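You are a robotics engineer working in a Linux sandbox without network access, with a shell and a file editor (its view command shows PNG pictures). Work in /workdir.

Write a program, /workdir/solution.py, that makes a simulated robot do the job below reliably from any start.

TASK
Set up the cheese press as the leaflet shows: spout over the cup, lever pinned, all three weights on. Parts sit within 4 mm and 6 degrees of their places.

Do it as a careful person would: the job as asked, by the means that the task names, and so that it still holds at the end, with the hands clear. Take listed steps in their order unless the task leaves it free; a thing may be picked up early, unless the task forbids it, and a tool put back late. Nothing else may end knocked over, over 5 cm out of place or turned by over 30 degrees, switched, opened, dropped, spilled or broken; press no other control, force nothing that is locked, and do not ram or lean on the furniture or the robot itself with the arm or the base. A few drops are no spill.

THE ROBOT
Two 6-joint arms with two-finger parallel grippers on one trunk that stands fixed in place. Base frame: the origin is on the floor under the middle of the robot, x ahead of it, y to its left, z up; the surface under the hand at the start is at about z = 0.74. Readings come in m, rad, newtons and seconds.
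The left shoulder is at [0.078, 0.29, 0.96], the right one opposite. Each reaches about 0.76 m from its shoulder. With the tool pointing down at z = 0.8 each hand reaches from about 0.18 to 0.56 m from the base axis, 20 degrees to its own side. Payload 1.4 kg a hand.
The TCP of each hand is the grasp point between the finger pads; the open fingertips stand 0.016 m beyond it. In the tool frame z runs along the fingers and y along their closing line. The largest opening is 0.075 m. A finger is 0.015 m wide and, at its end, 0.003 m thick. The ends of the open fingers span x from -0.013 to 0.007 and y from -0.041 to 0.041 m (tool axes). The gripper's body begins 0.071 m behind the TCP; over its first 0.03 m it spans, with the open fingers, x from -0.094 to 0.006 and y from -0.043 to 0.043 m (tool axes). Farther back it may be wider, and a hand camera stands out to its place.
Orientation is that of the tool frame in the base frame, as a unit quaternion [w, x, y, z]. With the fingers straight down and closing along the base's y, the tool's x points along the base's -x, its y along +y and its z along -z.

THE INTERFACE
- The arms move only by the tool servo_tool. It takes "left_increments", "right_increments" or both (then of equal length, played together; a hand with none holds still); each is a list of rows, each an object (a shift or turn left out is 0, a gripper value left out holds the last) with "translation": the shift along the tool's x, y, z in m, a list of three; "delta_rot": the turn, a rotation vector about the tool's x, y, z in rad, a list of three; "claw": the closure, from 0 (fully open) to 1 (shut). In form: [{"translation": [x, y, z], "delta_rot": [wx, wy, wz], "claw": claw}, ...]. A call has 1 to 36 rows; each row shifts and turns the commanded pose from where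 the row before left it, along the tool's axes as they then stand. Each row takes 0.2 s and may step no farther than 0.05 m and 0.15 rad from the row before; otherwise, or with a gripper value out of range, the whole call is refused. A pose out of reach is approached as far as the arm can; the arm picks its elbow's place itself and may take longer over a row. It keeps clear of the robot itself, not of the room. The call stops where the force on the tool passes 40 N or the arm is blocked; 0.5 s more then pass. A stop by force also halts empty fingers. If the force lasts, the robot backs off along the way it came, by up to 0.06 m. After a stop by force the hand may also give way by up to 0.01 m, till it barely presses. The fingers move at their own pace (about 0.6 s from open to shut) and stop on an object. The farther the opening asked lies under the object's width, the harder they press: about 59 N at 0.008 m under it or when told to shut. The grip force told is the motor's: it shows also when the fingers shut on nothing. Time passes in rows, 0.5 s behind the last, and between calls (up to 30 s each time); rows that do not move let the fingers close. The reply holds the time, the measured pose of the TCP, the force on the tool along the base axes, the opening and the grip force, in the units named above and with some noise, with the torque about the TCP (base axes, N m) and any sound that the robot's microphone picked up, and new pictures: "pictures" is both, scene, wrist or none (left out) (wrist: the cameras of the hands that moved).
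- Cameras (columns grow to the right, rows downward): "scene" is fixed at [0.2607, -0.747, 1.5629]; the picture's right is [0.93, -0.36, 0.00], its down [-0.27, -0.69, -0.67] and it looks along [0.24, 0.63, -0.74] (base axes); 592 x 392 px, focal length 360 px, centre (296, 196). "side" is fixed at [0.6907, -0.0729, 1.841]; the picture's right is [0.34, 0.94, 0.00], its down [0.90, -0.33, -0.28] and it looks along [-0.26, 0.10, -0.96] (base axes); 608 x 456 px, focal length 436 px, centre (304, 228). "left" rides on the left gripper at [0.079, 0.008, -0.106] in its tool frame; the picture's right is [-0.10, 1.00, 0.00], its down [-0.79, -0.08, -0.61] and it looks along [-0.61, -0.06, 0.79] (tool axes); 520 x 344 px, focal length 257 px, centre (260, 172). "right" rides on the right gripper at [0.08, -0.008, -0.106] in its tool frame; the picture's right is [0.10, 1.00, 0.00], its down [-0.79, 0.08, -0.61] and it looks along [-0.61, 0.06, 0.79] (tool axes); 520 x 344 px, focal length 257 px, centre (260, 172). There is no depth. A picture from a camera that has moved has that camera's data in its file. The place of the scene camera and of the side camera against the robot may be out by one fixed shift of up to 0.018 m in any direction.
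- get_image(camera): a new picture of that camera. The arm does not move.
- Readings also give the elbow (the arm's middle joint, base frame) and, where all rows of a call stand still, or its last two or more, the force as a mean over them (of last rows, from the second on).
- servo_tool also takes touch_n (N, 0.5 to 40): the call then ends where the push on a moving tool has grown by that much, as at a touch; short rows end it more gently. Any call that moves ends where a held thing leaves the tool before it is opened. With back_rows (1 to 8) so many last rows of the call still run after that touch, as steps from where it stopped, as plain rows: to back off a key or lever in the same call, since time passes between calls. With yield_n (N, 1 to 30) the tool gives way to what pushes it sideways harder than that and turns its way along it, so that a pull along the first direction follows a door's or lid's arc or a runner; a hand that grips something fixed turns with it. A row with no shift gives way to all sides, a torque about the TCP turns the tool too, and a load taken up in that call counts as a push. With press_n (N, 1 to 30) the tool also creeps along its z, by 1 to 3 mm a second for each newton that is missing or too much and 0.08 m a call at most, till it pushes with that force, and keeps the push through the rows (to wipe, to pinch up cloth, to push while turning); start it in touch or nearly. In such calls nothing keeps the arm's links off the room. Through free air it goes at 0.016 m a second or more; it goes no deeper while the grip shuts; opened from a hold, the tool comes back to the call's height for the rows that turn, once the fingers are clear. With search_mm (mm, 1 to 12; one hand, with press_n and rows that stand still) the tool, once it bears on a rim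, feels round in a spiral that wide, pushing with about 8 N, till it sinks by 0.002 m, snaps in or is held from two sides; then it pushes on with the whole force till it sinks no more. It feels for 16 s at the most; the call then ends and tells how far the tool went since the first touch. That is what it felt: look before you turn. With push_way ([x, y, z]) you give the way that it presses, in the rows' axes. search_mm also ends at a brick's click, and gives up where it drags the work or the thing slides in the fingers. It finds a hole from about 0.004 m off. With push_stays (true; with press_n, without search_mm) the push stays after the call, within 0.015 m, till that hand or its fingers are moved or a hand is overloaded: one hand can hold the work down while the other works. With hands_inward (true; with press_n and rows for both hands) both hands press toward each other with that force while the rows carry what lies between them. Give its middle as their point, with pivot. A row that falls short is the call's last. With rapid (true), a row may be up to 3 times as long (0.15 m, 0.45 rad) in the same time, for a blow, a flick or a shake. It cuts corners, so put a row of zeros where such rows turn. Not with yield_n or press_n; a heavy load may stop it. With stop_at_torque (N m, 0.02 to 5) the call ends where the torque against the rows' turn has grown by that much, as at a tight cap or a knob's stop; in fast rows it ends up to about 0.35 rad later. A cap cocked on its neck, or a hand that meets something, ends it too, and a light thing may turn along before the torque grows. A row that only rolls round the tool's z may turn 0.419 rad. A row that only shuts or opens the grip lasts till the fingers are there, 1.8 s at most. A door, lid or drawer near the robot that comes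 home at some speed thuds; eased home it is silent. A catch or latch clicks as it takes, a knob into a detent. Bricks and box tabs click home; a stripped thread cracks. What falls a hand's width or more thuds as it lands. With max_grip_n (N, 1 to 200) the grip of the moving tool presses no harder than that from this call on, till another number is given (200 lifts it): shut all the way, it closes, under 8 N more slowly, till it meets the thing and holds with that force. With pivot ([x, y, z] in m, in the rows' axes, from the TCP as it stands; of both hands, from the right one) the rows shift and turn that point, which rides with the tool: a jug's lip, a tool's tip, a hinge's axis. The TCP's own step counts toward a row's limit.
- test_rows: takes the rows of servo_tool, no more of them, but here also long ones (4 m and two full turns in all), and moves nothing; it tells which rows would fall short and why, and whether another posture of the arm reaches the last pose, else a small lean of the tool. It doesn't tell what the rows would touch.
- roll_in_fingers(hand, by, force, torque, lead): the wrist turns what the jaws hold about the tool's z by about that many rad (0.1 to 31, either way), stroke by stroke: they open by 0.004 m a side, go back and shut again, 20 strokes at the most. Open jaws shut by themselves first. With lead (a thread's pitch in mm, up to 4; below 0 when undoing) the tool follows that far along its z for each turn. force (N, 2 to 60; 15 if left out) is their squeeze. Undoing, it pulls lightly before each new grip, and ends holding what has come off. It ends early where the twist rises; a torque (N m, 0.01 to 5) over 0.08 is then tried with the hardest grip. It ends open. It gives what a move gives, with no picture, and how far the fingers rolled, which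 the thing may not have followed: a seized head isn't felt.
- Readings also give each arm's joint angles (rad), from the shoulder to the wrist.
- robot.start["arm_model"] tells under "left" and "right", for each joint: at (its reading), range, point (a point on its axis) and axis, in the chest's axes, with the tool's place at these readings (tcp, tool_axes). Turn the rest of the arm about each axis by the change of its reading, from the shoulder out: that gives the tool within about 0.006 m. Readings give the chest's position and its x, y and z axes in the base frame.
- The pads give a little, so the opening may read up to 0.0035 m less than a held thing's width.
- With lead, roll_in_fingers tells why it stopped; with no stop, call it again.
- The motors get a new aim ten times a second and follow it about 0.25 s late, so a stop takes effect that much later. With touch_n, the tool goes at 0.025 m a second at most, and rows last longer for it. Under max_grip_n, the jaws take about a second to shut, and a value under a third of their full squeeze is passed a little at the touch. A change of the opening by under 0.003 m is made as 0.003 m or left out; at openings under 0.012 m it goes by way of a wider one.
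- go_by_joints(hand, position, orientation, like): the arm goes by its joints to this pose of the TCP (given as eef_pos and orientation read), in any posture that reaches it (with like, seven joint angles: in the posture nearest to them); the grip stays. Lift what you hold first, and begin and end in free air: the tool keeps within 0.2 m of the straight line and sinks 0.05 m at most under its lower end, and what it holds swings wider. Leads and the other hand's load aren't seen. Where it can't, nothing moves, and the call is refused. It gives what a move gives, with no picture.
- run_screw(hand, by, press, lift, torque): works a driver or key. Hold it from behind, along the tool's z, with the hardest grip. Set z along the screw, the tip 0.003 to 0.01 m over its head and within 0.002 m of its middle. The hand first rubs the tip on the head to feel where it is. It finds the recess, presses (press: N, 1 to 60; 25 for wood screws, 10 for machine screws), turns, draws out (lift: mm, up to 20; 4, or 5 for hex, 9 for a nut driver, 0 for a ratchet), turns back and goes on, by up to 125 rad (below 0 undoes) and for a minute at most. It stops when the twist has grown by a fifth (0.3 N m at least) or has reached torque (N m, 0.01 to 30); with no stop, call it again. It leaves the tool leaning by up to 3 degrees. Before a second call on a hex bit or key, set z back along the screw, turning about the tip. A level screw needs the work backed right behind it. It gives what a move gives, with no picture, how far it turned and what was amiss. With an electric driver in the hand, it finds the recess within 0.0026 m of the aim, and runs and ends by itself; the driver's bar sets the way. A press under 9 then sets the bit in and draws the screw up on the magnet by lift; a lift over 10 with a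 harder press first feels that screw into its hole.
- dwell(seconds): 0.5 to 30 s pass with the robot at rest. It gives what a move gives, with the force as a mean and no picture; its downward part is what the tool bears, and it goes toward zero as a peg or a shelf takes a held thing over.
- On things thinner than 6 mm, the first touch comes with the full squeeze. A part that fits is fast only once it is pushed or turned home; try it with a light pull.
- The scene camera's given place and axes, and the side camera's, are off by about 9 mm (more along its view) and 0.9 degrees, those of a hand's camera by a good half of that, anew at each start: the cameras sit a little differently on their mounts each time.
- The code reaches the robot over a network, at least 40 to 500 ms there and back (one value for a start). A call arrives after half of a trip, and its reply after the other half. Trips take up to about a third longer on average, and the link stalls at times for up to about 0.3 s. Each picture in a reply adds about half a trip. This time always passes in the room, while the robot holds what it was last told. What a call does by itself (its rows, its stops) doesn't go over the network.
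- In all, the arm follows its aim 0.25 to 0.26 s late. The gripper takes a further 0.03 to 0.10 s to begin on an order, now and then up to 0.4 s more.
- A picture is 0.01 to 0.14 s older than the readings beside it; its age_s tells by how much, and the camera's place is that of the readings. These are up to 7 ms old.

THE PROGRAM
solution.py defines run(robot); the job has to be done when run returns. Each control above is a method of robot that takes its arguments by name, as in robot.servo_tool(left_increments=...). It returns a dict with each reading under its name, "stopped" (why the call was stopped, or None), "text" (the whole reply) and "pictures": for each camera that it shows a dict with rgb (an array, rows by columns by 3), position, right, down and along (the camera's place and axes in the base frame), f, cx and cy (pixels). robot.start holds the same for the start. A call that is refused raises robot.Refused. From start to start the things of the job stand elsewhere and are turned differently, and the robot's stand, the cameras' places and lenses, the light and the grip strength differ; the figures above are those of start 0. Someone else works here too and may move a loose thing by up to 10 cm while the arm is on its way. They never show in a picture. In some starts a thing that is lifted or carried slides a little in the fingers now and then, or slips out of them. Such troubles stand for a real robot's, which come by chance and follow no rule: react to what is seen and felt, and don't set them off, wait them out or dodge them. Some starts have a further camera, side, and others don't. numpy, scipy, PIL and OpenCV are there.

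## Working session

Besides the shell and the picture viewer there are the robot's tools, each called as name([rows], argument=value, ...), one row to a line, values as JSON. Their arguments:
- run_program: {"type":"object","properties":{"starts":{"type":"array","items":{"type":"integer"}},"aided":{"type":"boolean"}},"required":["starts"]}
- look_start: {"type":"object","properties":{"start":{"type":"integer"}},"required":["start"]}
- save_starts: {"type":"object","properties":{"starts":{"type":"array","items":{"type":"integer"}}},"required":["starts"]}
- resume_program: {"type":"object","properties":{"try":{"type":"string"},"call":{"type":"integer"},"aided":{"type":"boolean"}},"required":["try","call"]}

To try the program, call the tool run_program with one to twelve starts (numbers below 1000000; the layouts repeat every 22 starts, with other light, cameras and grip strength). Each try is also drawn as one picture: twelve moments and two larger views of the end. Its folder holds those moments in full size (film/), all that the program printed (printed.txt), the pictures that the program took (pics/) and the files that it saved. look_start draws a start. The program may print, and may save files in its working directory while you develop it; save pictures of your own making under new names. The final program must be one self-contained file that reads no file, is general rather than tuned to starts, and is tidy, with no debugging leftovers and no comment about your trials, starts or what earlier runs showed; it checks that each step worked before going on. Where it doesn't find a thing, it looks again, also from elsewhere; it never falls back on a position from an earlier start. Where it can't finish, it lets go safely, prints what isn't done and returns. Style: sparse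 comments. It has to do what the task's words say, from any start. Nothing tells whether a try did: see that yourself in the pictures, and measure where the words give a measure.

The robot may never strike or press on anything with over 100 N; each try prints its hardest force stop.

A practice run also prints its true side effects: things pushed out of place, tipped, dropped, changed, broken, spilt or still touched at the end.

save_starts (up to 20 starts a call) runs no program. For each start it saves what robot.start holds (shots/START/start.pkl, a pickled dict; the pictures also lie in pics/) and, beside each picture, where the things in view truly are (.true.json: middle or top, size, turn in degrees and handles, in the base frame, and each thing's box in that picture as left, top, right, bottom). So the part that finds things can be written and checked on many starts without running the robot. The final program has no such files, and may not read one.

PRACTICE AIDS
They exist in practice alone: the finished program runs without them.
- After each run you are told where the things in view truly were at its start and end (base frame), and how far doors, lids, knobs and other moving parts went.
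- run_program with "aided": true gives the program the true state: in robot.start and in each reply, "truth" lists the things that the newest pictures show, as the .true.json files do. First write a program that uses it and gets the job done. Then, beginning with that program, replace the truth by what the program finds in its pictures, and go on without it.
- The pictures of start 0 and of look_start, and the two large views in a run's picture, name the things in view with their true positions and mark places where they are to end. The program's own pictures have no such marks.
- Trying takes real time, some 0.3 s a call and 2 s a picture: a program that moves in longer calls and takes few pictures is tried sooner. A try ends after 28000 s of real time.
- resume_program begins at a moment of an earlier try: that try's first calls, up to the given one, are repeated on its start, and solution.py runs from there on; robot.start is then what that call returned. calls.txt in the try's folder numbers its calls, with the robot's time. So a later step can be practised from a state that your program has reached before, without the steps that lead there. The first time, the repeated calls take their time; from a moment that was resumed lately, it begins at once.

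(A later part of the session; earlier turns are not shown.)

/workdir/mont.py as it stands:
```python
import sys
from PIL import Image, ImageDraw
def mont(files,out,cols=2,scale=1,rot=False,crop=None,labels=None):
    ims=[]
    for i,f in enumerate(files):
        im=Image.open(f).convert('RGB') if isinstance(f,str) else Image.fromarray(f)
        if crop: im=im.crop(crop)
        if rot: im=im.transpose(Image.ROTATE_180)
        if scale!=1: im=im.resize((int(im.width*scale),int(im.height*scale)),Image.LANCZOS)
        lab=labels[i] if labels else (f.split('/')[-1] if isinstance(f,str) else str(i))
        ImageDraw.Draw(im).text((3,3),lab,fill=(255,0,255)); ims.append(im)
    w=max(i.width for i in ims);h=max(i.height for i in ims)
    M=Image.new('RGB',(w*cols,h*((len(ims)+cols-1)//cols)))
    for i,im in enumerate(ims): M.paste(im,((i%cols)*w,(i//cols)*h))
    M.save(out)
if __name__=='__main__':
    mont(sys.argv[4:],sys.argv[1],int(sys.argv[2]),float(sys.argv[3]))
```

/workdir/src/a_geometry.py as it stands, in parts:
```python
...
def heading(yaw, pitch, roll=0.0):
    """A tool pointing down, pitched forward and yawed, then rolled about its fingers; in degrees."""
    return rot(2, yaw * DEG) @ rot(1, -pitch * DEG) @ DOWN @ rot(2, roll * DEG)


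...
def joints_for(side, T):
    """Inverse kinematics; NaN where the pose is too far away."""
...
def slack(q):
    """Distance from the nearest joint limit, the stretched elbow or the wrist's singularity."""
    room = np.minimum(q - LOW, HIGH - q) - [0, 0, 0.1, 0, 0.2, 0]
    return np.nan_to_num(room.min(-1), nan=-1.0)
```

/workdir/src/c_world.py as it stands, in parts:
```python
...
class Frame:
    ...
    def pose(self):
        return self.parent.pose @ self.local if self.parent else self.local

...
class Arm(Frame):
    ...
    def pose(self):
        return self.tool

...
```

```bash
cd /workdir; cat src/j_job.py
```

```text
# ------------------------------------------------------------------ the job

class Step:
    """Where a part belongs on its support, how deep it goes in and with how much play; in mm and degrees."""

    def __init__(self, name, support, at, depth, play, marks=((0, 0, 0),), way=-Z, lean=0, watched=False, squeeze=200):
        self.name, self.support, self.at, self.way = name, support, shift(*at), way
        self.depth, self.play, self.marks = depth * MM, play * MM, np.array(marks) * MM
        self.lean, self.watched, self.squeeze = lean * DEG, watched, squeeze


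STEPS = [
    Step('cup', 'base', (0, -113, 5.5), 4.2, 2.0, squeeze=14),
    Step('pan', 'base', (0, 0, 48), 7, 1.3),
    Step('mold', 'pan', (0, 0, 4.5), 4.5, 1.3),
    Step('follower', 'mold', (0, 0, 37.3), 21.5, 2),
    Step('post', 'base', (90, 0, 26), 22, 1.5, [(0, -17, 0), (0, 17, 0)], lean=6.5, watched=True),
    Step('bar', 'base', (0, 0, 140), 68, 1.5, [(-90, 0, 0), (90, 0, 0)], watched=True),
    Step('plunger', 'bar', (0, 0, -16.5), 34.5, 1.5, [(-10, 0, 0), (10, 0, 0)], lean=6.5),
    Step('lever', 'base', (56, 0, 177), 31, 1.5, [(-146, 0, 0), (34, 0, 0)], watched=True),
    Step('pin', 'base', (-90, -8, 187), 42, 1.2, [(0, 33, 0)], Y),
    Step('spindle', 'lever', (145, 0, 1), 19, 1.2, lean=9, watched=True),
    *[Step(f'weight {n + 1}', 'spindle', (0, 0, 22 + 15 * n), 58 - 15 * n, 1.8) for n in range(3)]]
HOVER, LIFT = 0.022, 0.045 * UP
LEVER = Step('lever', 'base', (56, 0, 177), 0, 0, [(-146, 0, 10)])


class Fit:
    """A held part on its way into its place."""

    stride, nudging = 11 * MM, 2.5

    def __init__(self, job, thing, step, berth):
        self.job, self.thing, self.step, self.berth = job, thing, step, berth
        self.arm, self.other = thing.holder, job.world.other(thing.holder)
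        self.support, self.watched = job.world.things[step.support], False
        self.turn = thing.turns[turn_of(inv(berth.grip @ thing.local) @ thing.turns).argmin()]
        self.axes = job.seat(step)[:3, :3]
        self.way = self.axes @ step.way

    def target(self, gap, offset=EYE):
        return self.job.seat(self.step, gap) @ offset @ self.turn @ inv(self.thing.local)

    @property
    def marks(self):
        return apply(self.thing.local @ inv(self.turn), self.step.marks)

    @property
    def gap(self):
        return -(apply(inv(self.job.seat(self.step)) @ self.arm.tool, self.marks) - self.step.marks).mean(0) @ self.step.way

    def line_up(self, gap, within, most, offset=EYE):
        weights = np.eye(3) - 0.75 * bool(gap) * np.outer(self.way, self.way)
        self.job.bring(self.arm, self.target(gap, offset), within, self.marks, most, weights)

    def move(self, gap, offset=EYE, push=0.0, sideways=np.zeros(3)):
        return {self.arm: (self.target(gap, offset), push * self.way + self.axes @ sideways, self.marks.mean(0))}

    def observe(self):
        """Looks at the part and its support; tells whether the part was seen."""
        lever = self.job.world.things['lever']
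        self.support.unsettle((0.15, 0.15, 0.05), (0.02, 0.02, 0.05))
        if self.thing.kind in ('spindle', 'weight'):
            lever.loosen(spread(0.1, (0.3, 0.3, 0.05)), lever.pose @ shift(-100, 0, 10))
        wanted = [self.support] + [self.other.held] * bool(self.other.held)
        seen = self.job.watch_load(self.arm, *wanted)
        return self.watched and self.thing in self.job.look(self.other, self.thing, *wanted) or seen

    def tip_in(self):
        """Leans the part so that a corner dips into the hole, and slides it against the far walls."""
        depth, arm = self.step.depth, self.arm
        sides = unit(grid((-1, 1), (-1, 1), (0,)))
        leans = nudge(np.c_[0 * sides, np.cross(Z, sides) * self.step.lean])
        Q = arm.solve(self.target(depth, leans))
        k = np.argmin(np.minimum(strain(Q) + crowding(Room(arm).clearance(Q)), 50) + arm.world.random.random(4))
        start = pose(-sides[k] * (1.8 * MM + 0.1 * np.abs(self.step.marks).max())) @ leans[k]
        self.line_up(depth + 6 * MM, MM, 4, start)
        self.job.shove([self.move(depth - 4 * MM, start), self.move(depth - 2 * MM, start, 2)])
        self.job.shove([self.move(depth - 2 * MM, leans[k], 2, 4 * sides[k]),
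                        self.move(depth - 5 * MM, between(EYE, leans[k], 2)[0], 3)])
        return self.gap < depth - 3 * MM

    def sway(self, gap, push, side):
        """A move that swings the part's tip to one side, about the mouth of the hole."""
        step = self.step
        mouth = pose(step.marks.mean(0) - step.way * max(step.depth - gap, 0))
        swing = nudge(np.r_[0, 0, 0, np.cross(step.way, side) * 1.5 * DEG])
        return self.move(gap, mouth @ swing @ inv(mouth), push, self.nudging * side)

    def press(self, push, wiggle=False):
        gap, across = self.gap - np.sign(push) * 2 * MM, np.cross(self.step.way, X)
        angles = self.arm.world.random.uniform(0, 7) + 1.05 * np.arange(8 * wiggle)
        moves = [self.sway(gap, push, math.cos(a) * across + math.sin(a) * X) for a in angles]
        self.job.shove(moves + [self.sway(gap, push, 0 * X)], 0.006)
        self.job.shove([self.move(self.gap - np.sign(push) * MM)], 0.006)

    def slide(self, goal):
        """Moves the part in or out, pressing and wiggling where it sticks; tells whether it got to that gap."""
        sign, stalls = np.sign(self.gap - goal), 0
        for _ in range(24):
            before, lead = self.gap, self.arm.lead
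            left = sign * (before - goal)
            if left < 2.5 * MM or stalls > 4:
                break
            if stalls:
                self.press(sign * max(stalls, 2), stalls > 1)
                stalls = 0 if sign * (before - self.gap) > 1.5 * MM else stalls + 1
            else:
                stride = min(self.stride, max(6 * MM, left - 3 * MM), left + 2 * MM)
                self.job.glide(self.arm, self.target(before - sign * stride), 0.5, 4 * MM)
                if sign * (before - self.gap) < 0.4 * stride:
                    self.arm.lead, stalls = lead, 1
        return left < 2.5 * MM

    def sink(self):
        home = self.slide(0)
        if home:
            self.press(1.5)
        return home

    def prepare(self, again):
        if self.step.watched or again:
            self.watched |= self.job.spot(self.other, self.thing, self.step, self.job.seat(self.step, self.step.depth) @ self.turn)

    def enter(self):
        step = self.step
        self.line_up(step.depth + 9 * MM, 2 * MM, 2)
        if not self.observe():
            self.job.unsure = True
            raise Trouble('it is not seen in the hand')
        lead = self.arm.lead
        if not step.lean:
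            self.line_up(step.depth + 4 * MM, 0.5 * step.play, 5)
        if not step.lean or self.tip_in():
            self.sink()
        for last in (False, True):
            self.arm.lead = lead
            self.job.glide(self.arm, self.arm.tool, 0)
            self.observe()
            if last or not 3 * MM < self.gap < step.depth - 3 * MM or not self.sink():
                return self.gap < 3 * MM

    def withdraw(self):
        """Draws the part out again, or leaves it where it is stuck."""
        with suppress(Trouble):
            if self.slide(self.step.depth + 6 * MM):
                return self.job.glide(self.arm, self.target(self.step.depth + HOVER), 0.3, 0.008)
        self.job.set_free(self.arm, self.berth, self.job.world.base)
        raise Trouble('it is stuck')

    def run(self):
        job = self.job
        job.travel(self.arm, self.arm.solve(self.target(self.step.depth + HOVER)))
        seen = self.observe()
        for attempt in range(4):
            try:
                self.prepare(attempt or not seen)
                if self.enter():
                    break
            except Trouble:
                if not self.arm.emptied and self.gap < self.step.depth + 3 * MM:
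                    self.withdraw()
                raise
            self.withdraw()
        else:
            raise Trouble('it does not go in')
        job.set_free(self.arm, self.berth, self.support)
        for arm in (self.arm, self.other)[:1 + self.watched]:
            job.look(arm, self.thing, self.support)


class PinFit(Fit):
    """The other hand holds the lever level until the pin has passed through it."""

    stride, nudging = 8 * MM, 1.5

    def prepare(self, again):
        job, lever = self.job, self.job.world.things['lever']
        if not lever.holder:
            grips, room = grips_for(lever), Room(self.other, [lever], self.arm.solve(self.target(0)))
            fits = berths(self.other, lever, lever.pose, grips, 0.01 * UP, room=room)
            cost = fits.cost + 6 * np.abs(fits.grip[:, 0, 3] + 0.1)
            if np.isinf(cost.min()):
                raise Trouble('the lever cannot be held')
            job.take(self.other, lever, some(fits, cost.argmin()), 200)
        self.lever, self.watched = Fit(job, lever, LEVER, self.other.berth), True
        for _ in range(2):
            self.observe()
            self.lever.line_up(0, 0.7 * MM, 3)

    def sway(self, gap, push, side):
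        move, hole = super().sway(gap, push, side), LEVER.marks[0]
        if self.other.held and gap < 36 * MM:
            seesaw = shift(-56) @ rot(1, side[2] * 2.5 * MM / (-0.056 - hole[0])) @ shift(56)
            move.update(self.lever.move(0, shift(3 * side[0]) @ seesaw))
        return move

    def sink(self):
        if self.other.held:
            if not self.slide(19 * MM):
                return False
            self.job.set_free(self.other, self.other.berth, self.job.world.base)
            self.other.world.things['lever'].fitted = True
        return super().sink()


class Job(Pilot):
    unsure, shunned, reason = False, (), 'it would not stay'

    def seat(self, step, gap=0.0):
        T = self.world.things[step.support].pose @ pose(-gap * step.way) @ step.at
        if step.support in ('pan', 'mold'):
            T = pose(np.r_[self.world.base.pose[:2, 3] - T[:2, 3], 0] / 2) @ T
        return T

    def misfit(self, thing, step):
        """How far, and by what angle, a part is from its place."""
        off = inv(self.seat(step)) @ thing.pose
        axis = 1 if thing.kind == 'pin' else 2
        turn = math.acos(min(off[axis, axis], 1)) if len(thing.turns) > 2 else turn_of(off @ thing.turns).min()
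        centre = np.zeros(3) if thing.kind == 'pan' else thing.shape.middle
        return norm(apply(off, centre) - centre), turn

    def in_place(self, thing, step, within=3.5 * MM):
        far, turn = self.misfit(thing, step)
        return far < within + 4 * MM * (thing.kind == 'lever') and turn < 5 * DEG

    def take(self, arm, thing, berth, squeeze):
        """Goes round a thing, watching it on the way, and grips it; a hand that holds it lets go."""
        def target(gap):
            return thing.pose @ pose(gap * berth.way) @ berth.grip

        planned, seen, giver = target(0), False, thing.holder
        self.shunned += planned,
        self.travel(arm, arm.solve(target(STANDOFF)), berth.opening)
        for gap, within in ((0.02, 3 * MM), (0, 1.3 * MM)):
            seen |= thing in self.look(arm, thing)
            off = twist_of(inv(planned) @ target(0))
            if not thing.known or norm(off[:3]) > 7 * MM or norm(off[3:]) > 9 * DEG:
                if gap == 0:
                    self.glide(arm, pose(planned[:3, :3] @ inv(berth.grip)[:3, :3] @ berth.way * STANDOFF) @ planned)
                self.shunned = ()
                raise Trouble('it has moved')
            if not seen:
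                thing.known = bool(thing.holder)
                raise Trouble('it is not to be seen')
            self.bring(arm, target(gap), within)
        self.grip(arm, 0, max_grip_n=squeeze)
        T = thing.pose
        if not -5.5 * MM < arm.width - berth.width < 4 * MM:
            self.let_go(arm, berth, T)
            thing.unsettle(5, 5)
            raise Trouble('the grip is amiss')
        if giver:
            self.grip(giver, giver.berth.opening, max_grip_n=200)
            giver.held = None
        self.hold(arm, thing, berth)
        self.shunned = ()
        if giver:
            self.let_go(giver, giver.berth, T)

    def hold(self, arm, thing, berth):
        """Takes in that the thing is now centred between this hand's fingers."""
        thing.attach(arm)
        thing.local = thing.local @ berth.grip @ inv(berth.held)
        thing.loosen(spread((1, 2.5, 1), (2.5, 2, 2.5)), arm.tool)
        A = adjoint(berth.held)
        slack_y = 1.5 if berth.width < 6 * MM else 0.4
        self.world.assume(thing, arm, arm.tool @ inv(berth.held), A @ spread((8, slack_y, 8), (3 * slack_y, 20, 3 * slack_y)) @ A.T)
        arm.held, arm.gripped, arm.berth, thing.fitted = thing, arm.width, berth, False

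    def let_go(self, arm, berth, T):
        """Opens the fingers and draws them back from a thing at the pose T."""
        self.grip(arm, berth.opening, max_grip_n=200)
        self.glide(arm, pose(T[:3, :3] @ berth.way * STANDOFF) @ arm.tool)

    def watch_load(self, arm, *others):
        """Tells whether the held thing is seen."""
        thing = arm.held
        if arm.emptied:
            raise Trouble('it has slipped out')
        return thing in self.look(arm, thing, self.world.base, *others) or regain(self.views[-1], thing)

    def spot(self, arm, thing, step, T):
        """Brings the free hand's camera to where it best sees the part meet its support."""
        world, worker = self.world, thing.holder
        support, marks = world.things[step.support], apply(T, step.marks)
        lateral = np.eye(3) - np.outer(*[support.pose[:3, :3] @ step.way] * 2)

        def information(eye):
            total = []
            for mark in marks:
                doubt = 0
                for each in (thing, support):
                    sight = eye.sight(each.shape, each.pose, eye.screens(each), 200)
                    A = sight.rates(np.zeros(6))[2][:, :3] @ each.pose[:3, :3].T * MM
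                    weight = sight.weight * np.exp(-(norm(apply(each.pose, sight.rows[:, 0]) - mark, axis=1) / 0.045) ** 2)
                    doubt = doubt + np.linalg.inv(A.T @ (A * weight[:, None]) + 0.01 * np.eye(3))
                total.append(np.linalg.inv(doubt))
            return np.array(total)

        own = information(Eye(world, worker, worker.tool, worker.width)) + 0.5 * np.eye(3)
        path = worker.solve(np.array([self.seat(step, gap) for gap in (0, step.depth / 2)]) @ inv(self.seat(step)) @ T @ inv(thing.local))
        path = path[slack(path) > 0]
        beads = body_beads(worker.frames(path), WIDEST).reshape(-1, 3)
        return self.view_from(
            arm, viewpoints(arm, marks, 0.15, 0.34),
            lambda eye, _: 1 / np.trace(lateral @ np.linalg.inv(own + information(eye)).sum(0)),
            (beads, np.tile(RADII, len(path))) if len(path) else None)

    def set_free(self, arm, berth, parent=None):
        thing, arm.held = arm.held, None
        T = arm.tool @ inv(berth.grip)
        self.glide(arm, arm.tool, 0)
        thing.attach(parent)
        thing.unsettle(1, 1.5)
        self.let_go(arm, berth, T)

    def put_down(self, arm, thing, T, berth):
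        """Sets the held thing on the table at the pose T."""
        turn = berth.grip @ thing.local
        self.travel(arm, arm.solve(shift(z=35) @ T @ berth.grip))
        self.watch_load(arm)
        self.bring(arm, shift(z=8) @ T @ turn @ inv(thing.local), 2 * MM)
        self.glide(arm, shift(z=-6) @ T @ turn @ inv(thing.local), 0, 4 * MM)
        self.set_free(arm, berth)
        lay_down(thing, 2)
        thing.known = thing in self.look(arm, thing)

    def hand_over(self, giver, thing, move, squeeze):
        self.travel(giver, giver.solve(move.at @ inv(thing.local)))
        self.watch_load(giver)
        giver.berth = move.berth
        self.take(self.world.other(giver), thing, move.second, squeeze)

    def advance(self, thing, step, aside):
        """Makes the next move that brings a part nearer to its place, or aside; tells whether it has got there."""
        world, seat = self.world, self.seat(step)
        carry = -(seat[:3, :3] @ step.way) * (step.depth + HOVER)
        lodged = world.things[step.support].fitted or step.support == 'base'
        lift = carry if lodged and norm(thing.pose[:3, 3] - seat[:3, 3]) < step.depth + 0.01 else LIFT
        fitters = [] if aside or self.unsure else [world.left] if thing.kind == 'pin' else world.arms
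        move = plan(thing, seat, carry, lift, fitters, self.shunned)
        arm = move.arm
        self.park(world.other(arm))
        if not thing.holder:
            self.take(arm, thing, move.first, step.squeeze)
            self.glide(arm, pose(lift) @ arm.tool, 0.5, 0.01)
            self.watch_load(arm)
        elif move.kind == 'relay':
            self.put_down(arm, thing, move.at, move.berth)
            self.unsure = False
            return aside
        elif move.kind == 'handover':
            self.hand_over(arm, thing, move, step.squeeze)
        else:
            (PinFit if thing.kind == 'pin' else Fit)(self, thing, step, move.berth).run()
            thing.fitted = self.in_place(thing, step)
            if not thing.fitted:
                raise Trouble('it is not in its place')
            level = self.seat(step) @ thing.turns[turn_of(inv(thing.pose) @ self.seat(step) @ thing.turns).argmin()]
            if thing.kind not in ('pin', 'lever', 'spindle'):
                world.assume(thing, thing.parent, level, spread((step.play / MM,) * 2 + (1,), (0.5, 0.5, 90)))
        return thing.fitted

    def mount(self, step, aside=False):
        """Brings a part to its place, or out of the way, whatever happens to it meanwhile."""
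        thing, troubles, self.shunned = self.world.things[step.name], 0, ()
        for _ in range(24):
            try:
                for needed in (self.world.base, thing):
                    if not needed.known:
                        self.seek(needed, needed.middle if needed.middle[2] > 0.7 else None)
                if self.advance(thing, step, aside):
                    return True
            except Trouble as trouble:
                self.recover(thing, trouble)
                troubles += 1
            if troubles > (2 if aside and not thing.holder else 9):
                break
        return False

    def recover(self, thing, trouble):
        self.reason = trouble
        for arm in self.world.arms:
            held = arm.held
            if held and arm.emptied:
                held.attach(None)
                arm.held, held.known, self.unsure = None, False, False
            elif held and held is not thing:
                with suppress(Trouble):
                    self.set_free(arm, arm.berth, self.world.base)
                held.fitted = True

    def loose(self):
        return [(step, thing) for step in STEPS for thing in [self.world.things[step.name]] if thing.known and not thing.fitted]

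    def clear_the_way(self):
        """Lays aside the parts that the growing press would put out of reach."""
        world, places, built, gone = self.world, {'base': self.world.base.pose}, [], []

        def effort(thing, *imagined):
            costs = []
            for arm in world.arms:
                room = Room(arm, [thing] + gone * bool(imagined), world.other(arm).home)
                room.shapes += imagined
                grips, first = pickups(arm, thing, LIFT, room=room)
                costs.append((grips.costs + first.cost).min())
            return min(costs)

        for step in STEPS:
            thing = world.things[step.name]
            if built and thing.known and not thing.fitted and norm(thing.middle - world.base.middle) < 0.36:
                if effort(thing, *built) > effort(thing) + 3:
                    self.mount(step, True)
            places[step.name] = places[step.support] @ step.at
            built.append((thing.shape, places[step.name]))
            gone.append(thing)

    def unburden(self, thing):
        """Lays aside what lies on a part."""
        for step, other in self.loose():
            if thing.known and other is not thing:
                P = apply(pose(np.outer((0.3, 0.6, 1), LIFT)) @ thing.pose, thing.shape.probes)
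                if gaps_to(other.shape, other.pose, P, 0).min() < 0:
                    self.mount(step, True)

    def inspect(self):
        """Looks the press over with both hands; a part that is not in its place counts as loose again."""
        world, steps = self.world, [step for step in STEPS if self.world.things[step.name].fitted]
        unseen = [world.things[step.name] for step in steps]

        def rate(eye, _):
            return sum(min(eye.sight(t.shape, t.pose, eye.screens(t), 40).weight.sum(), 200) ** 0.5 for t in unseen)

        for thing in unseen:
            thing.unsettle(0.3, 0.2)
        for arm in world.arms * 2:
            if unseen:
                self.park(world.other(arm))
                if self.view_from(arm, viewpoints(arm, [t.middle for t in unseen], 0.22, 0.36), rate, most=30):
                    seen = self.look(arm, world.base, *unseen)
                    unseen = [thing for thing in unseen if thing not in seen]
        for step in steps:
            thing = world.things[step.name]
            thing.known = thing not in unseen
            thing.fitted = thing.known and self.in_place(thing, step, 5 * MM)

    def assemble(self):
        things = [self.world.things[step.name] for step in STEPS]
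        self.clear_the_way()
        for _ in range(3):
            for n, (step, thing) in enumerate(zip(STEPS, things)):
                if not thing.fitted:
                    if n and any(later.fitted for later in things[n:]):
                        raise Trouble(f'the {step.name} has shifted')
                    self.unburden(thing)
                    if not self.mount(step):
                        raise Trouble(f'{step.name}: {self.reason}')
            self.inspect()
            if all(thing.fitted for thing in things):
                return

    def finish(self):
        """Lays down whatever is still held and takes the hands away."""
        for step in STEPS:
            if self.world.things[step.name].holder:
                self.mount(step, True)
        for arm in self.world.arms * 2:
            with suppress(Trouble):
                if arm.held:
                    self.set_free(arm, arm.berth)
                self.park(arm)


def run(robot):
    job = Job(robot)
    try:
        job.survey()
        job.assemble()
    except Trouble as trouble:
        print('Stopped:', trouble)
    job.finish()
    missing = [step.name for step in STEPS if not job.world.things[step.name].fitted]
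    print('Not done: ' + ', '.join(missing) if missing else 'The press is set up.')
```

```bash
cd /workdir; cat dev/hooks.py lg.sh lf.sh lv.py t_mock.py; ls runs | tail -20; ls runs/016_start112
```

```text
import re, resource, pickle as _pickle, time as _time, traceback as _tb, os as _os
cv2.setNumThreads(1)
np.set_printoptions(precision=1, suppress=True, linewidth=200)
RESUME = UPTO = None
LIMIT, PATCH = 1500, ''
_NAME = {'cheese press base': 'base', 'guide post': 'post', 'cross bar': 'bar', 'plunger': 'plunger', 'press lever': 'lever', 'pivot pin': 'pin', 'weight spindle': 'spindle', 'iron weight': 'weight', 'follower': 'follower', 'whey cup': 'cup', 'curd mold': 'mold', 'drip pan': 'pan'}
_tap = None


def say(*a):
    if _tap and a[0] is not None: print('%4d %6.1f' % (_tap.n, _tap.clock), *a, file=_tap.text, flush=True)


class Tap:
    def __init__(s, robot):
        global _tap
        s.robot, s.start, s.Refused, s.n, s.clock, s.last = robot, robot.start, robot.Refused, 0, 0, robot.start
        s.f, s.text, _tap = open('log.pkl', 'wb'), open('log.txt', 'w'), s
        s.keep('start', {}, robot.start)

    def keep(s, *rec):
        _pickle.dump((s.n, *rec), s.f); s.f.flush()

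    def __getattr__(s, name):
        def call(**k):
            if s.clock > LIMIT: raise SystemExit
            r = getattr(s.robot, name)(**k)
            s.n += 1; s.clock = r.get('clock', s.clock); s.last = {**s.last, **r}
            s.keep(name, k, {**r, 'pictures': {c: {**p, 'rgb': cv2.imencode('.jpg', p['rgb'], [1, 97, cv2.IMWRITE_JPEG_SAMPLING_FACTOR, cv2.IMWRITE_JPEG_SAMPLING_FACTOR_444])[1]} for c, p in r.get('pictures', {}).items()}})
            extra = {x: v for x, v in r.items() if v and not x.startswith(('left_', 'right_', 'chest')) and x not in ('clock', 'text', 'pictures', 'truth') and 'allow a turn' not in x and not x.startswith('stop') or x == 'stopped' and v}
            if extra: say('   !!', name, extra)
            return r
        return call


def _wrap(owner, name, before=None, after=None):
    f = owner[name] if isinstance(owner, dict) else getattr(owner, name)
    def g(*a, **k):
        if before: say(before(*a, **k))
        t0 = _time.process_time()
        r = f(*a, **k)
        if after: say(after(r, *a, **k), '[%.1fs]' % (_time.process_time() - t0) if _time.process_time() - t0 > 1.5 else '')
        return r
    owner.__setitem__(name, g) if isinstance(owner, dict) else setattr(owner, name, g)


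def _err(t):
    c = [np.array(x['centre']) for x in _tap.last.get('truth') or [] if _NAME.get(x['name']) == t.kind]
    if not c: return ''
    e = min((t.middle - x for x in c), key=norm) * 1e3
    return '(%.1f %.1f %.1f)' % tuple(e) if norm(e) > 1.5 or t.holder else ''


def _looked(seen, job, arm, *wanted):
    w = job.world
    _tap.keep('look', arm.name, dict(cam=arm.camera.pose, tools=[a.tool for a in w.arms], beads=[body_beads(a.links, a.width) for a in w.arms], things={t.name: t.pose for t in w.known()}))
    return '    look %s ' % arm.name[0] + ' '.join('%s%s%.0f%s' % (t.name[:3], ':' if t in seen else '?', 100 * (getattr(t, 'share', 0) or 0), _err(t)) for t in w.things.values() if t in seen or t in wanted)


def _glid(r, job, arm, T, *a, **k):
    f = _tap.last[arm.name + '_contact_force']
    return '      glide %s off %s lead %s F %s' % (arm.name[0], apart(T, arm.tool) * 1e3, arm.lead[:3] * 1e3, np.array(f))


def _at(arm, T): return '%s (%.3f %.3f %.3f) pitch %.0f' % (arm.name, *T[:3, 3], math.acos(-T[2, 2]) / DEG)


_g = globals()
_wrap(Pilot, 'look', after=_looked)
_wrap(Pilot, 'glide', after=_glid)
_wrap(Pilot, 'travel', after=lambda r, j, arm, *a: '    travel ' + _at(arm, arm.tool))
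_wrap(Pilot, 'grip', after=lambda r, j, arm, o, **k: '    grip %s %.1f -> %.1f mm %.0f N' % (arm.name, o * 1e3, arm.width * 1e3, _tap.last[arm.name + '_finger_force']))
_wrap(Pilot, 'mislay', lambda j, t: '  MISLAID ' + t.name)
_wrap(Pilot, 'seek', lambda j, t, *a, **k: '  SEEK ' + t.name)
_wrap(_g, 'regain', after=lambda r, v, t: '  REGAIN %s %s' % (t.name, r))
_wrap(Job, 'inspect', lambda j: 'STEP inspect')
_wrap(Pilot, 'calibrate', after=lambda r, j, a: '  calibrated %s dq %s t %s base %s' % (a.name, a.errors[:6] / DEG, a.errors[11:14] * 1e3, _err(j.world.base)))
_wrap(_g, 'find', after=lambda r, v, t, *a, **k: '  find %s %s %s tilt %.0f %s %s' % (t.name, r, t.middle * 1e3, math.acos(min(1, t.pose[2, 2])) / DEG, _err(t) if r else '', ' '.join('%.2f/%.2f' % d for d in sorted(t.debug)[::-1][:3])))
_wrap(_g, 'plan', after=lambda m, t, *a, **k: '  plan %s: %s cost %.1f %s' % (t.name, m.kind, m.cost, _at(m.arm, t.pose @ m.first.grip)))
_wrap(Job, 'recover', lambda j, t, e: '  TROUBLE %s: %s' % (t.name, e))
_wrap(Job, 'misfit', after=lambda r, j, t, s: '  misfit %s %.1f mm %.1f deg' % (t.name, r[0] * 1e3, r[1] / DEG))
def _fitlog(f): return 'gap %.1f off %s F %s' % (f.gap * 1e3, apart(f.target(f.gap), f.arm.tool) * 1e3, np.array(_tap.last[f.arm.name + '_contact_force']))
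_wrap(Pilot, 'shove', after=lambda r, j, m, *a: '      shove F %s' % [np.array(_tap.last[x.name + '_contact_force']) for x in m[0]] if len(next(iter(m[-1].values()))) > 1 and next(iter(m[-1].values()))[1].any() else None)
_wrap(Fit, 'press', after=lambda r, f, *a: '      press %s %s' % (a, _fitlog(f)))
for _n in ('slide', 'tip_in', 'enter'): _wrap(Fit, _n, after=lambda r, f, *a, _n=_n: '    %s %s %s' % (_n, r, _fitlog(f)))
_wrap(Fit, 'run', lambda f: '  FIT %s %s' % (f.thing.name, f.arm.name))
_wrap(Fit, 'withdraw', lambda f: '  WITHDRAW %s gap %.1f' % (f.thing.name, f.gap * 1e3))
for _n in ('take', 'put_down', 'hand_over'): _wrap(Job, _n, lambda j, a, t, *x, _n=_n: '  %s %s %s' % (_n.upper(), t.name, a.name))


class _P(_pickle.Pickler):
    def persistent_id(s, o):
        if isinstance(o, type) and _g.get(o.__name__) is o and o.__module__ == Job.__module__: return 'c' + o.__name__
        if isinstance(o, Shape): return 's' + next(k for k, v in SHAPES.items() if v is o)
        if isinstance(o, (Tap, View)): return 'r'


class _U(_pickle.Unpickler):
    def persistent_load(s, i): return _g[i[1:]] if i[0] == 'c' else SHAPES[i[1:]] if i[0] == 's' else None


_mount = Job.mount


def _mount_saved(job, step, *a, **k):
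    if UPTO and not a and STEPS.index(step) >= UPTO: raise SystemExit
    with open('ck_%d_%.2f.pkl' % (_tap.n, _tap.clock), 'wb') as f: _P(f).dump((_tap.n, job))
    say('STEP', step.name + '(aside)' * bool(a))
    r = _mount(job, step, *a, **k)
    say('DONE' if r else 'FAILED', step.name)
    return r


Job.mount, _run, _clear, _Job = _mount_saved, run, Job.clear_the_way, Job


def run(robot):
    tap = Tap(robot)
    try:
        if robot.start['clock'] > 0:
            import glob
            found = [p for p in glob.glob('/workdir/runs/*_start%s/ck_*_*.pkl' % re.search(r'start(\d+)', _os.getcwd()).group(1)) if abs(float(p[:-4].split('_')[-1]) - robot.start['clock']) < 0.9]
            tap.n, job = min((_U(open(p, 'rb')).load() for p in ([RESUME] if RESUME else found)), key=lambda c: sum(norm(a.q - np.delete(robot.start[a.name + '_joint angles'], 2)) for a in c[1].world.arms))
            say('resume', robot.start['clock'], [norm(a.q - np.delete(robot.start[a.name + '_joint angles'], 2)) for a in job.world.arms])
            tap.clock = robot.start['clock']; exec(PATCH)
            job.robot, job.views = tap, []
            Job.survey, Job.__new__, Job.__init__ = (lambda j: None), (lambda c, r: job), (lambda j, r: None)
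            type(job).clear_the_way = _clear if not job.world.things['cup'].fitted else lambda j: None
            _run(tap)
        else:
            _run(tap)
    except SystemExit:
        pass
    except Exception:
        say(_tb.format_exc()); print(_tb.format_exc()[-600:])
    say('END cpu %.0f mem %d' % (_time.process_time(), resource.getrusage(0).ru_maxrss / 1e3))
#!/bin/bash
# lg.sh RUN [starts]: short story of a dev run
for d in /workdir/runs/$1_start${2:-*}; do echo "== $(basename $d)"; grep -E 'STEP|TROUBLE|FAILED|END|MISLAID|SEEK|!!|Error|REGAIN|WITHDRAW|PUT_DOWN|HAND_OVER' $d/log.txt | awk '{if($3=="STEP"){printf "\n%s@%s/%d ",$4,$1,$2}else{n=$1;$1="";$2="";gsub(/ +/," ");printf "|%s%s", n, substr($0,1,70)}}' | cut -c1-${W:-420}; echo; done
#!/bin/bash
# lf.sh RUN_startS from to keep-regex : log lines, only the named things
awk -v a=$2 -v b=$3 '$1>=a && $1<=b' /workdir/runs/$1/log.txt | python3 -c "
import sys,re
keep=sys.argv[1].split(',')
for l in sys.stdin:
    l=re.sub(r' (\w{3})[:?]\d+(\([^)]*\))?',lambda m:m.group(0) if m.group(1) in keep else '',l)
    l=re.sub(r'^ *(\d+) +(\d+)\.\d',r'\1',l); l=re.sub(r'\[ +','[',re.sub(' +',' ',l)).replace('. ',' ')
    if len(sys.argv)>2 and 'glide' in l: continue
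    print(l.rstrip()[:200])
" ${4:-bas} $5
"""lv.py RUN_startS call[,call..] [b] [crop=x0,y0,x1,y1]: pictures of a dev run with the estimated edges"""
from S import *
import pickle
from mont import mont
def records(d):
    f=open(f'/workdir/runs/{d}/log.pkl','rb')
    while True:
        try: yield pickle.load(f)
        except Exception: return
def picture(p): return {**p,'rgb':cv2.imdecode(p['rgb'],1) if p['rgb'].ndim<3 else p['rgb']}
def draw(p,st,name,scale=2,beads=False,dots=True):
    im=cv2.resize(p['rgb'],None,fx=scale,fy=scale,interpolation=cv2.INTER_CUBIC)
    e=Eye.__new__(Eye); e.f,e.centre,e.size=p['f'],np.array([p['cx'],p['cy']])-.5,np.array(p['rgb'].shape[1::-1])
    if st and dots:
        k=int(name=='right'); e.pose=st['cam']; e.beads=st['beads'][1-k]
        things={n:(SHAPES[n.split()[0]],T) for n,T in st['things'].items()}
        for n,(sh,T) in things.items():
            s=e.sight(sh,T,[(a,b,3e-4) for m,(a,b) in things.items() if m!=n],500)
            if len(s.rows):
                for (u,v),r in zip((s.project(np.zeros(6))[0]+.5)*scale-.5,s.rim): cv2.circle(im,(int(u*16),int(v*16)),13,(0,255,255) if r else (255,0,255),-1,cv2.LINE_AA,4)
        if beads:
            C=apply(inv(e.pose),e.beads)
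            for c,(u,v),r in zip(C,e.pixels(C)*scale,RADII):
                if c[2]>.04: cv2.circle(im,(int(u),int(v)),int(scale*e.f*r/c[2]),(255,255,0),1)
    return np.ascontiguousarray(im[::-1,::-1])
def shots(d,calls):
    out={}
    for r in records(d):
        if r[0] in calls:
            if r[1]=='get_image': out[r[0]]=[r[2]['camera'],picture(r[3]['pictures'][r[2]['camera']]),None]
            elif r[1]=='look' and r[0] in out: out[r[0]][2]=r[3]
    return out
def views_at(d,calls):
    """(view, poses, truth) for each call, with a world of its own"""
    out=[];width={};start=None
    for r in records(d):
        if r[1]=='start': start=r[3] if r[3].get('pictures') and len(r[3]['pictures'])>2 else next(records('009_start0'))[3]
        if r[1]=='servo_tool': width={n:r[3][n+'_width'] for n in ('left','right')}
        if r[0] in calls and r[1]=='get_image': p=picture(r[3]['pictures'][r[2]['camera']]); tr=r[3].get('truth')
        if r[0] in calls and r[1]=='look':
            w=World(start); st=r[3]; k=int(r[2]=='right'); a=w.arms[k]; a.lens=p['f'],np.array([p['cx'],p['cy']])-.5,a.lens[2]
            v=View(w,a,p); v.pose=st['cam']; v.beads=st['beads'][1-k]; v.fingers=finger_poses(st['tools'][k],width[r[2]]); v.call=r[0]
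            for n,T in st['things'].items(): w.things[n].local=T; w.things[n].known=True
            out.append((v,w,tr))
    return out
if __name__=='__main__':
    calls=[int(c) for c in sys.argv[2].split(',')]; opt=sys.argv[3:]
    crop=next((eval(o[5:]) for o in opt if o.startswith('crop=')),None); scale=next((float(o[2:]) for o in opt if o.startswith('s=')),1.5)
    ims=[]
    for n,(name,p,st) in shots(sys.argv[1],calls).items():
        im=draw(p,st,name,scale,'b' in opt,'raw' not in opt)
        if crop: im=np.ascontiguousarray(im[int(crop[1]*scale):int(crop[3]*scale),int(crop[0]*scale):int(crop[2]*scale)])
        cv2.putText(im,f'{n} {name}',(5,18),0,.6,(255,255,0),2); ims.append(im)
    cols=next((int(o[2:]) for o in opt if o.startswith('c=')),min(2,len(ims)))
    ims+=[0*ims[0]]*(-len(ims)%cols)
    cv2.imwrite('/workdir/v/lv.png',np.vstack([np.hstack(ims[i:i+cols]) for i in range(0,len(ims),cols)])[...,::-1])
def checkpoint(path):
    import S as M
    class U(pickle.Unpickler):
        def persistent_load(s,i): return getattr(M,i[1:]) if i[0]=='c' else SHAPES[i[1:]] if i[0]=='s' else None
    return U(open(glob.glob('/workdir/runs/'+path)[0],'rb')).load()[1]
"""t_mock.py L...: the whole job on a kinematic stand-in, without vision; prints troubles"""
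from t_plan import *
import S as M, traceback
V=os.environ.get('V')
class Mock:
    class Refused(Exception): pass
    def __init__(s,job): s.job=job; s.clock=0; s.cmd={a:chain(a.side,a.q)[6] for a in job.world.arms}; s.width={a:.075 for a in job.world.arms}; s.q={a:a.q for a in job.world.arms}
    def servo_tool(s,max_grip_n=None,**k):
        r={'stopped':None}
        assert len({len(v) for v in k.values()})==1
        for a in s.cmd:
            for row in k.get(a.name+'_increments',[]):
                t=np.r_[row.get('translation',[0]*3),row.get('delta_rot',[0]*3)]
                if norm(t[:3])>.05 or norm(t[3:])>.15: raise s.Refused('step %s'%t)
                s.cmd[a]=s.cmd[a]@nudge(t); q=joints_for(a.side,s.cmd[a])
                if not ((q>LOW)&(q<HIGH)).all(): r['reach']=1; break
                s.q[a]=q-a.load(chain(a.side,q))/STIFFNESS
                if 'claw' in row: s.width[a]=.075*(1-row['claw']) or s.job.expect
            T=chain(a.side,s.q[a])[6]; x,y,z,w=Rotation.from_matrix(T[:3,:3]).as_quat()
            r.update({a.name+'_joint angles':np.insert(s.q[a],2,0),a.name+'_eef_pos':T[:3,3],a.name+'_orientation':[w,x,y,z],a.name+'_width':s.width[a]})
        s.clock+=.2*len(next(iter(k.values())))+.9
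        return r
class MJ(Job):
    def look(s,arm,*wanted):
        for t in wanted: t.share=.9
        s.robot.clock+=.3; return list(wanted)
    def take(s,arm,thing,berth,*a):
        s.expect=berth.width; s.say('take',thing,arm); return super().take(arm,thing,berth,*a)
    def recover(s,thing,e): s.out.append('TROUBLE %s: %s @%s'%(thing.name,e,'<'.join(f.name for f in traceback.extract_tb(e.__traceback__)[:0:-1][:4]))); super().recover(thing,e)
    def put_down(s,arm,thing,*a): s.say('down',thing,arm); return super().put_down(arm,thing,*a)
    def say(s,what,thing,arm):
        if V: s.out.append('%s %s %s %.0f'%(what,thing.name[:3],arm.name[0],s.robot.clock))
    def mount(s,step,aside=False):
        if aside: s.out.append('ASIDE '+step.name)
        return super().mount(step,aside)
Fit.press=(lambda f: lambda s,push,wiggle=False: (f(s,push*1e-3,True),s.job.glide(s.arm,s.target(0))))(Fit.press)
_mv=Fit.move
Fit.move=lambda s,gap,offset=EYE,push=0.,sideways=np.zeros(3): _mv(s,gap,offset,push*1e-3,sideways*1e-3)
def mock(s):
    w=world_of(s); j=MJ.__new__(MJ); j.robot=type('R',(),{'start':tl.start(s)}); MJ.__init__(j,j.robot); j.world=w; j.out=[]
    for a in w.arms: a.command=a.reading=chain(a.side,a.q)[6]; a.width=.075
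    j.robot=Mock(j); return j
if __name__=='__main__':
  for s in map(int,sys.argv[1:]):
    t0=time.process_time(); j=mock(s)
    for t in j.world.things.values():
        if not t.known and t.name!='rack': j.out.append('unknown '+t.name)
    try: j.assemble(); j.finish()
    except Trouble as e: j.out.append('STOP %s'%e)
    except Exception: j.out.append(traceback.format_exc()[-900:])
    o=[x for i,x in enumerate(j.out) if x not in j.out[:i]]
    print('L%d %.0fs cpu %.0f left %s | '%(s,j.robot.clock,time.process_time()-t0,[st.name for st in STEPS if not j.world.things[st.name].fitted][:1])+' | '.join(o),flush=True)
009_start0
009_start1
009_start3
009_start5
010_start0
011_start0
012_start0
013_start0
014_start0
015_start0
016_start111
016_start112
016_start114
016_start116
016_start118
016_start119
016_start125
016_start126
016_start128
016_start130
calls.txt
film
film.png
log.pkl
log.txt
pics
printed.txt
solution.py
```

```bash
cd /workdir; cat runs/016_start112/log.txt | cut -c1-400 | head -40; cat runs/016_start112/calls.txt | cut -c1-600
```

```text
   1    4.0     travel left (0.290 0.439 1.031) pitch 10 
   2    6.6     travel right (0.399 -0.082 1.033) pitch 16 
   3    6.6   find base True [631.   20.9 844. ] tilt 0 (57.0 4.9 -0.0) 0.93/0.65 0.90/0.62 0.34/0.22 
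   4   11.1     travel right (0.569 -0.038 1.066) pitch 44 
   6   14.5     travel right (0.537 -0.025 1.027) pitch 51 
   7   14.5   find base False [635.3  13.5 843.7] tilt 0  0.60/0.28 0.60/0.26 0.58/0.30 
   8   20.9     travel right (0.291 -0.443 1.033) pitch 12 
   8   20.9 END cpu 3 mem 222
1 4.0 s servo_tool
2 6.6 s servo_tool
3 6.7 s get_image
4 11.1 s servo_tool
5 11.2 s get_image
6 14.5 s servo_tool
7 14.6 s get_image
8 20.9 s servo_tool
```

```bash
cd /workdir; export OMP_NUM_THREADS=1 OPENBLAS_NUM_THREADS=1; cat S.py; grep -h "find base\|calibrated" runs/016_start*/log.txt | cut -c1-200; python -c "
from S import *
for side in (1,-1):
  for x, y, yaw, pitch in ((0.4, 0.08, 25, 16), (0.46, -0.02, 15, 25), (0.44, 0.16, 60, 22), (0.33, -0.03, 5, 12)):
    q=joints_for(side, pose((x, -side * y, 1.03)) @ heading(side * yaw, pitch)); print(q, slack(q))
"; python lv.py 016_start112 3,5,7 c=2
```

```text
import sys,types,glob
for _f in sorted(glob.glob('/workdir/src/*.py')): exec(compile(open(_f).read(),_f,'exec'))
np.set_printoptions(precision=2,suppress=True,linewidth=170)
   3    7.3   find base True [538.8 114.8 844. ] tilt 0 (5.8 -8.2 0.0) 1.29/0.90 0.97/0.65 0.96/0.64 
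  11   27.9   calibrated right dq [ 0.   0.1  0.2  1.4 -0.8 -2.5] t [ 4.4 -3.1 -1.3] base (-5.1 -1.9 0.2) [1.8s]
  32   70.6   calibrated left dq [ 0.1  0.   0.1  0.2  1.7 -2.3] t [-2.1 -6.8 -0.5] base (-2.4 -0.8 0.1) 
   3    6.6   find base True [631.   20.9 844. ] tilt 0 (57.0 4.9 -0.0) 0.93/0.65 0.90/0.62 0.34/0.22 
   7   14.5   find base False [635.3  13.5 843.7] tilt 0  0.60/0.28 0.60/0.26 0.58/0.30 
   3    6.0   find base True [490.1  62.5 844. ] tilt 0 (-3.9 2.5 0.0) 1.34/0.89 1.00/0.62 1.00/0.62 
  11   28.6   calibrated right dq [ 0.   0.2  0.1 -0.6 -0.6  2.4] t [ 0.7 -4.  -0.2] base (1.5 -0.2 -0.1) [1.8s]
  32   76.9   calibrated left dq [-0.6 -0.  -0.1  8.6 -1.2  1. ] t [35.9 -4.  -9.7] base (0.8 -5.9 -0.2) [1.6s]
   3    6.4   find base True [591.7  68.2 844. ] tilt 0 (49.7 15.2 -0.0) 0.99/0.57 0.99/0.56 0.96/0.54 
   5   11.6   find base True [539.9  45.9 844. ] tilt 0 (-2.1 -7.1 0.0) 1.25/0.81 1.23/0.80 0.75/0.40 
  11   28.9   calibrated right dq [ 0.1  0.4  0.1 -0.3  1.9  4.6] t [-5.   2.   4.1] base (-2.3 -2.2 0.4) [2.0s]
  32   75.1   calibrated left dq [ 0.6  0.1 -0.2  0.5  2.2 -1.5] t [-1.3 -5.  -0.3] base (-2.9 -1.0 0.4) 
   3    7.4   find base True [480.4 116.5 844. ] tilt 0 (12.4 -9.5 0.0) 1.27/0.86 1.27/0.86 1.27/0.86 
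  11   24.9   calibrated right dq [ 0.1  0.1 -0.3  1.5  0.1 -4. ] t [ 3.2  1.  -1. ] base (-3.5 -0.5 0.1) [1.7s]
  32   69.9   calibrated left dq [-0.1  0.1  0.2  1.4 -1.6  1.1] t [ 6.3  3.  -1.2] base (-0.9 -1.9 0.1) 
   3    8.1   find base True [472.  91. 844.] tilt 0 (-11.0 -5.0 -0.0) 1.25/0.83 1.25/0.83 0.83/0.50 
  11   29.2   calibrated right dq [ 0.1  0.2  0.4  3.8 -1.1  3.3] t [ 14.  -13.3  -3. ] base (-5.6 -6.8 -0.4) [1.9s]
  32   80.8   calibrated left dq [-0.3 -0.1 -0.2 -3.2 -1.1  1.1] t [-14.3   1.5  -2.7] base  [1.5s]
   3    6.1   find base True [554.1 141.  844. ] tilt 0 (-4.9 2.0 0.0) 1.19/0.86 0.79/0.62 0.43/0.25 
  11   28.6   calibrated right dq [ 0.   0.2  0.2 -1.2 -0.4  1.4] t [-4.3 -0.4  0.8] base (-1.0 2.0 0.0) [1.8s]
  32   70.6   calibrated left dq [-0.2  0.1 -0.1  3.2 -0.4 -0.9] t [11.2  4.4 -3.8] base (-1.7 5.6 0.1) [1.6s]
   3    6.2   find base True [607.1   8.3 844. ] tilt 0 (-4.9 7.3 -0.0) 1.04/0.77 0.45/0.29 0.43/0.27 
  11   30.8   calibrated right dq [-0.   0.3 -0.1  0.5 -0.   2.7] t [ 1.2 -2.   1.6] base  [1.9s]
  32   77.2   calibrated left dq [-0.1  0.3  0.1 -0.9 -1.9  2.3] t [-2.   6.2 -0. ] base  
   3    7.0   find base True [577.5 124.7 844. ] tilt 0 (23.5 -19.3 0.0) 1.13/0.77 0.92/0.58 0.84/0.50 
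  11   28.0   calibrated right dq [ 0.   0.3  0.1  1.8  1.9 -7.3] t [ 8.7  7.6 -0.6] base (2.5 -3.3 -1.3) [1.6s]
  32   75.9   calibrated left dq [ 0.2 -0.   0.4 -2.8  1.9  0.8] t [-10.4  -4.    3. ] base (-0.4 -0.2 -1.5) 
   3    6.2   find base True [587.4 148.7 844. ] tilt 0 (0.4 -5.3 0.0) 0.99/0.77 0.99/0.77 0.81/0.60 
  11   25.6   calibrated right dq [ 0.   0.2 -0.  -2.  -1.1  0.8] t [-4.1 -8.6  1. ] base (0.2 -3.8 0.1) 
  32   73.0   calibrated left dq [-0.3  0.3 -0.   3.2  1.  -0.6] t [ 11.  -11.1  -3.1] base (-0.8 -5.0 0.0) 
[0.58 0.48 1.01 1.37 1.61 0.13] 0.16404558772323252
[0.7   nan  nan  nan 1.75 0.4 ] -1.0
[ 0.32  0.41  1.12  1.32  1.32 -0.69] 0.21993129145451573
[0.87 0.76 0.55 1.69 1.72 0.77] -0.15359351423790146
[0.58 0.48 1.01 1.37 1.61 0.13] 0.16404558772323252
[0.7   nan  nan  nan 1.75 0.4 ] -1.0
[ 0.32  0.41  1.12  1.32  1.32 -0.69] 0.21993129145451573
[0.87 0.76 0.55 1.69 1.72 0.77] -0.15359351423790146
```

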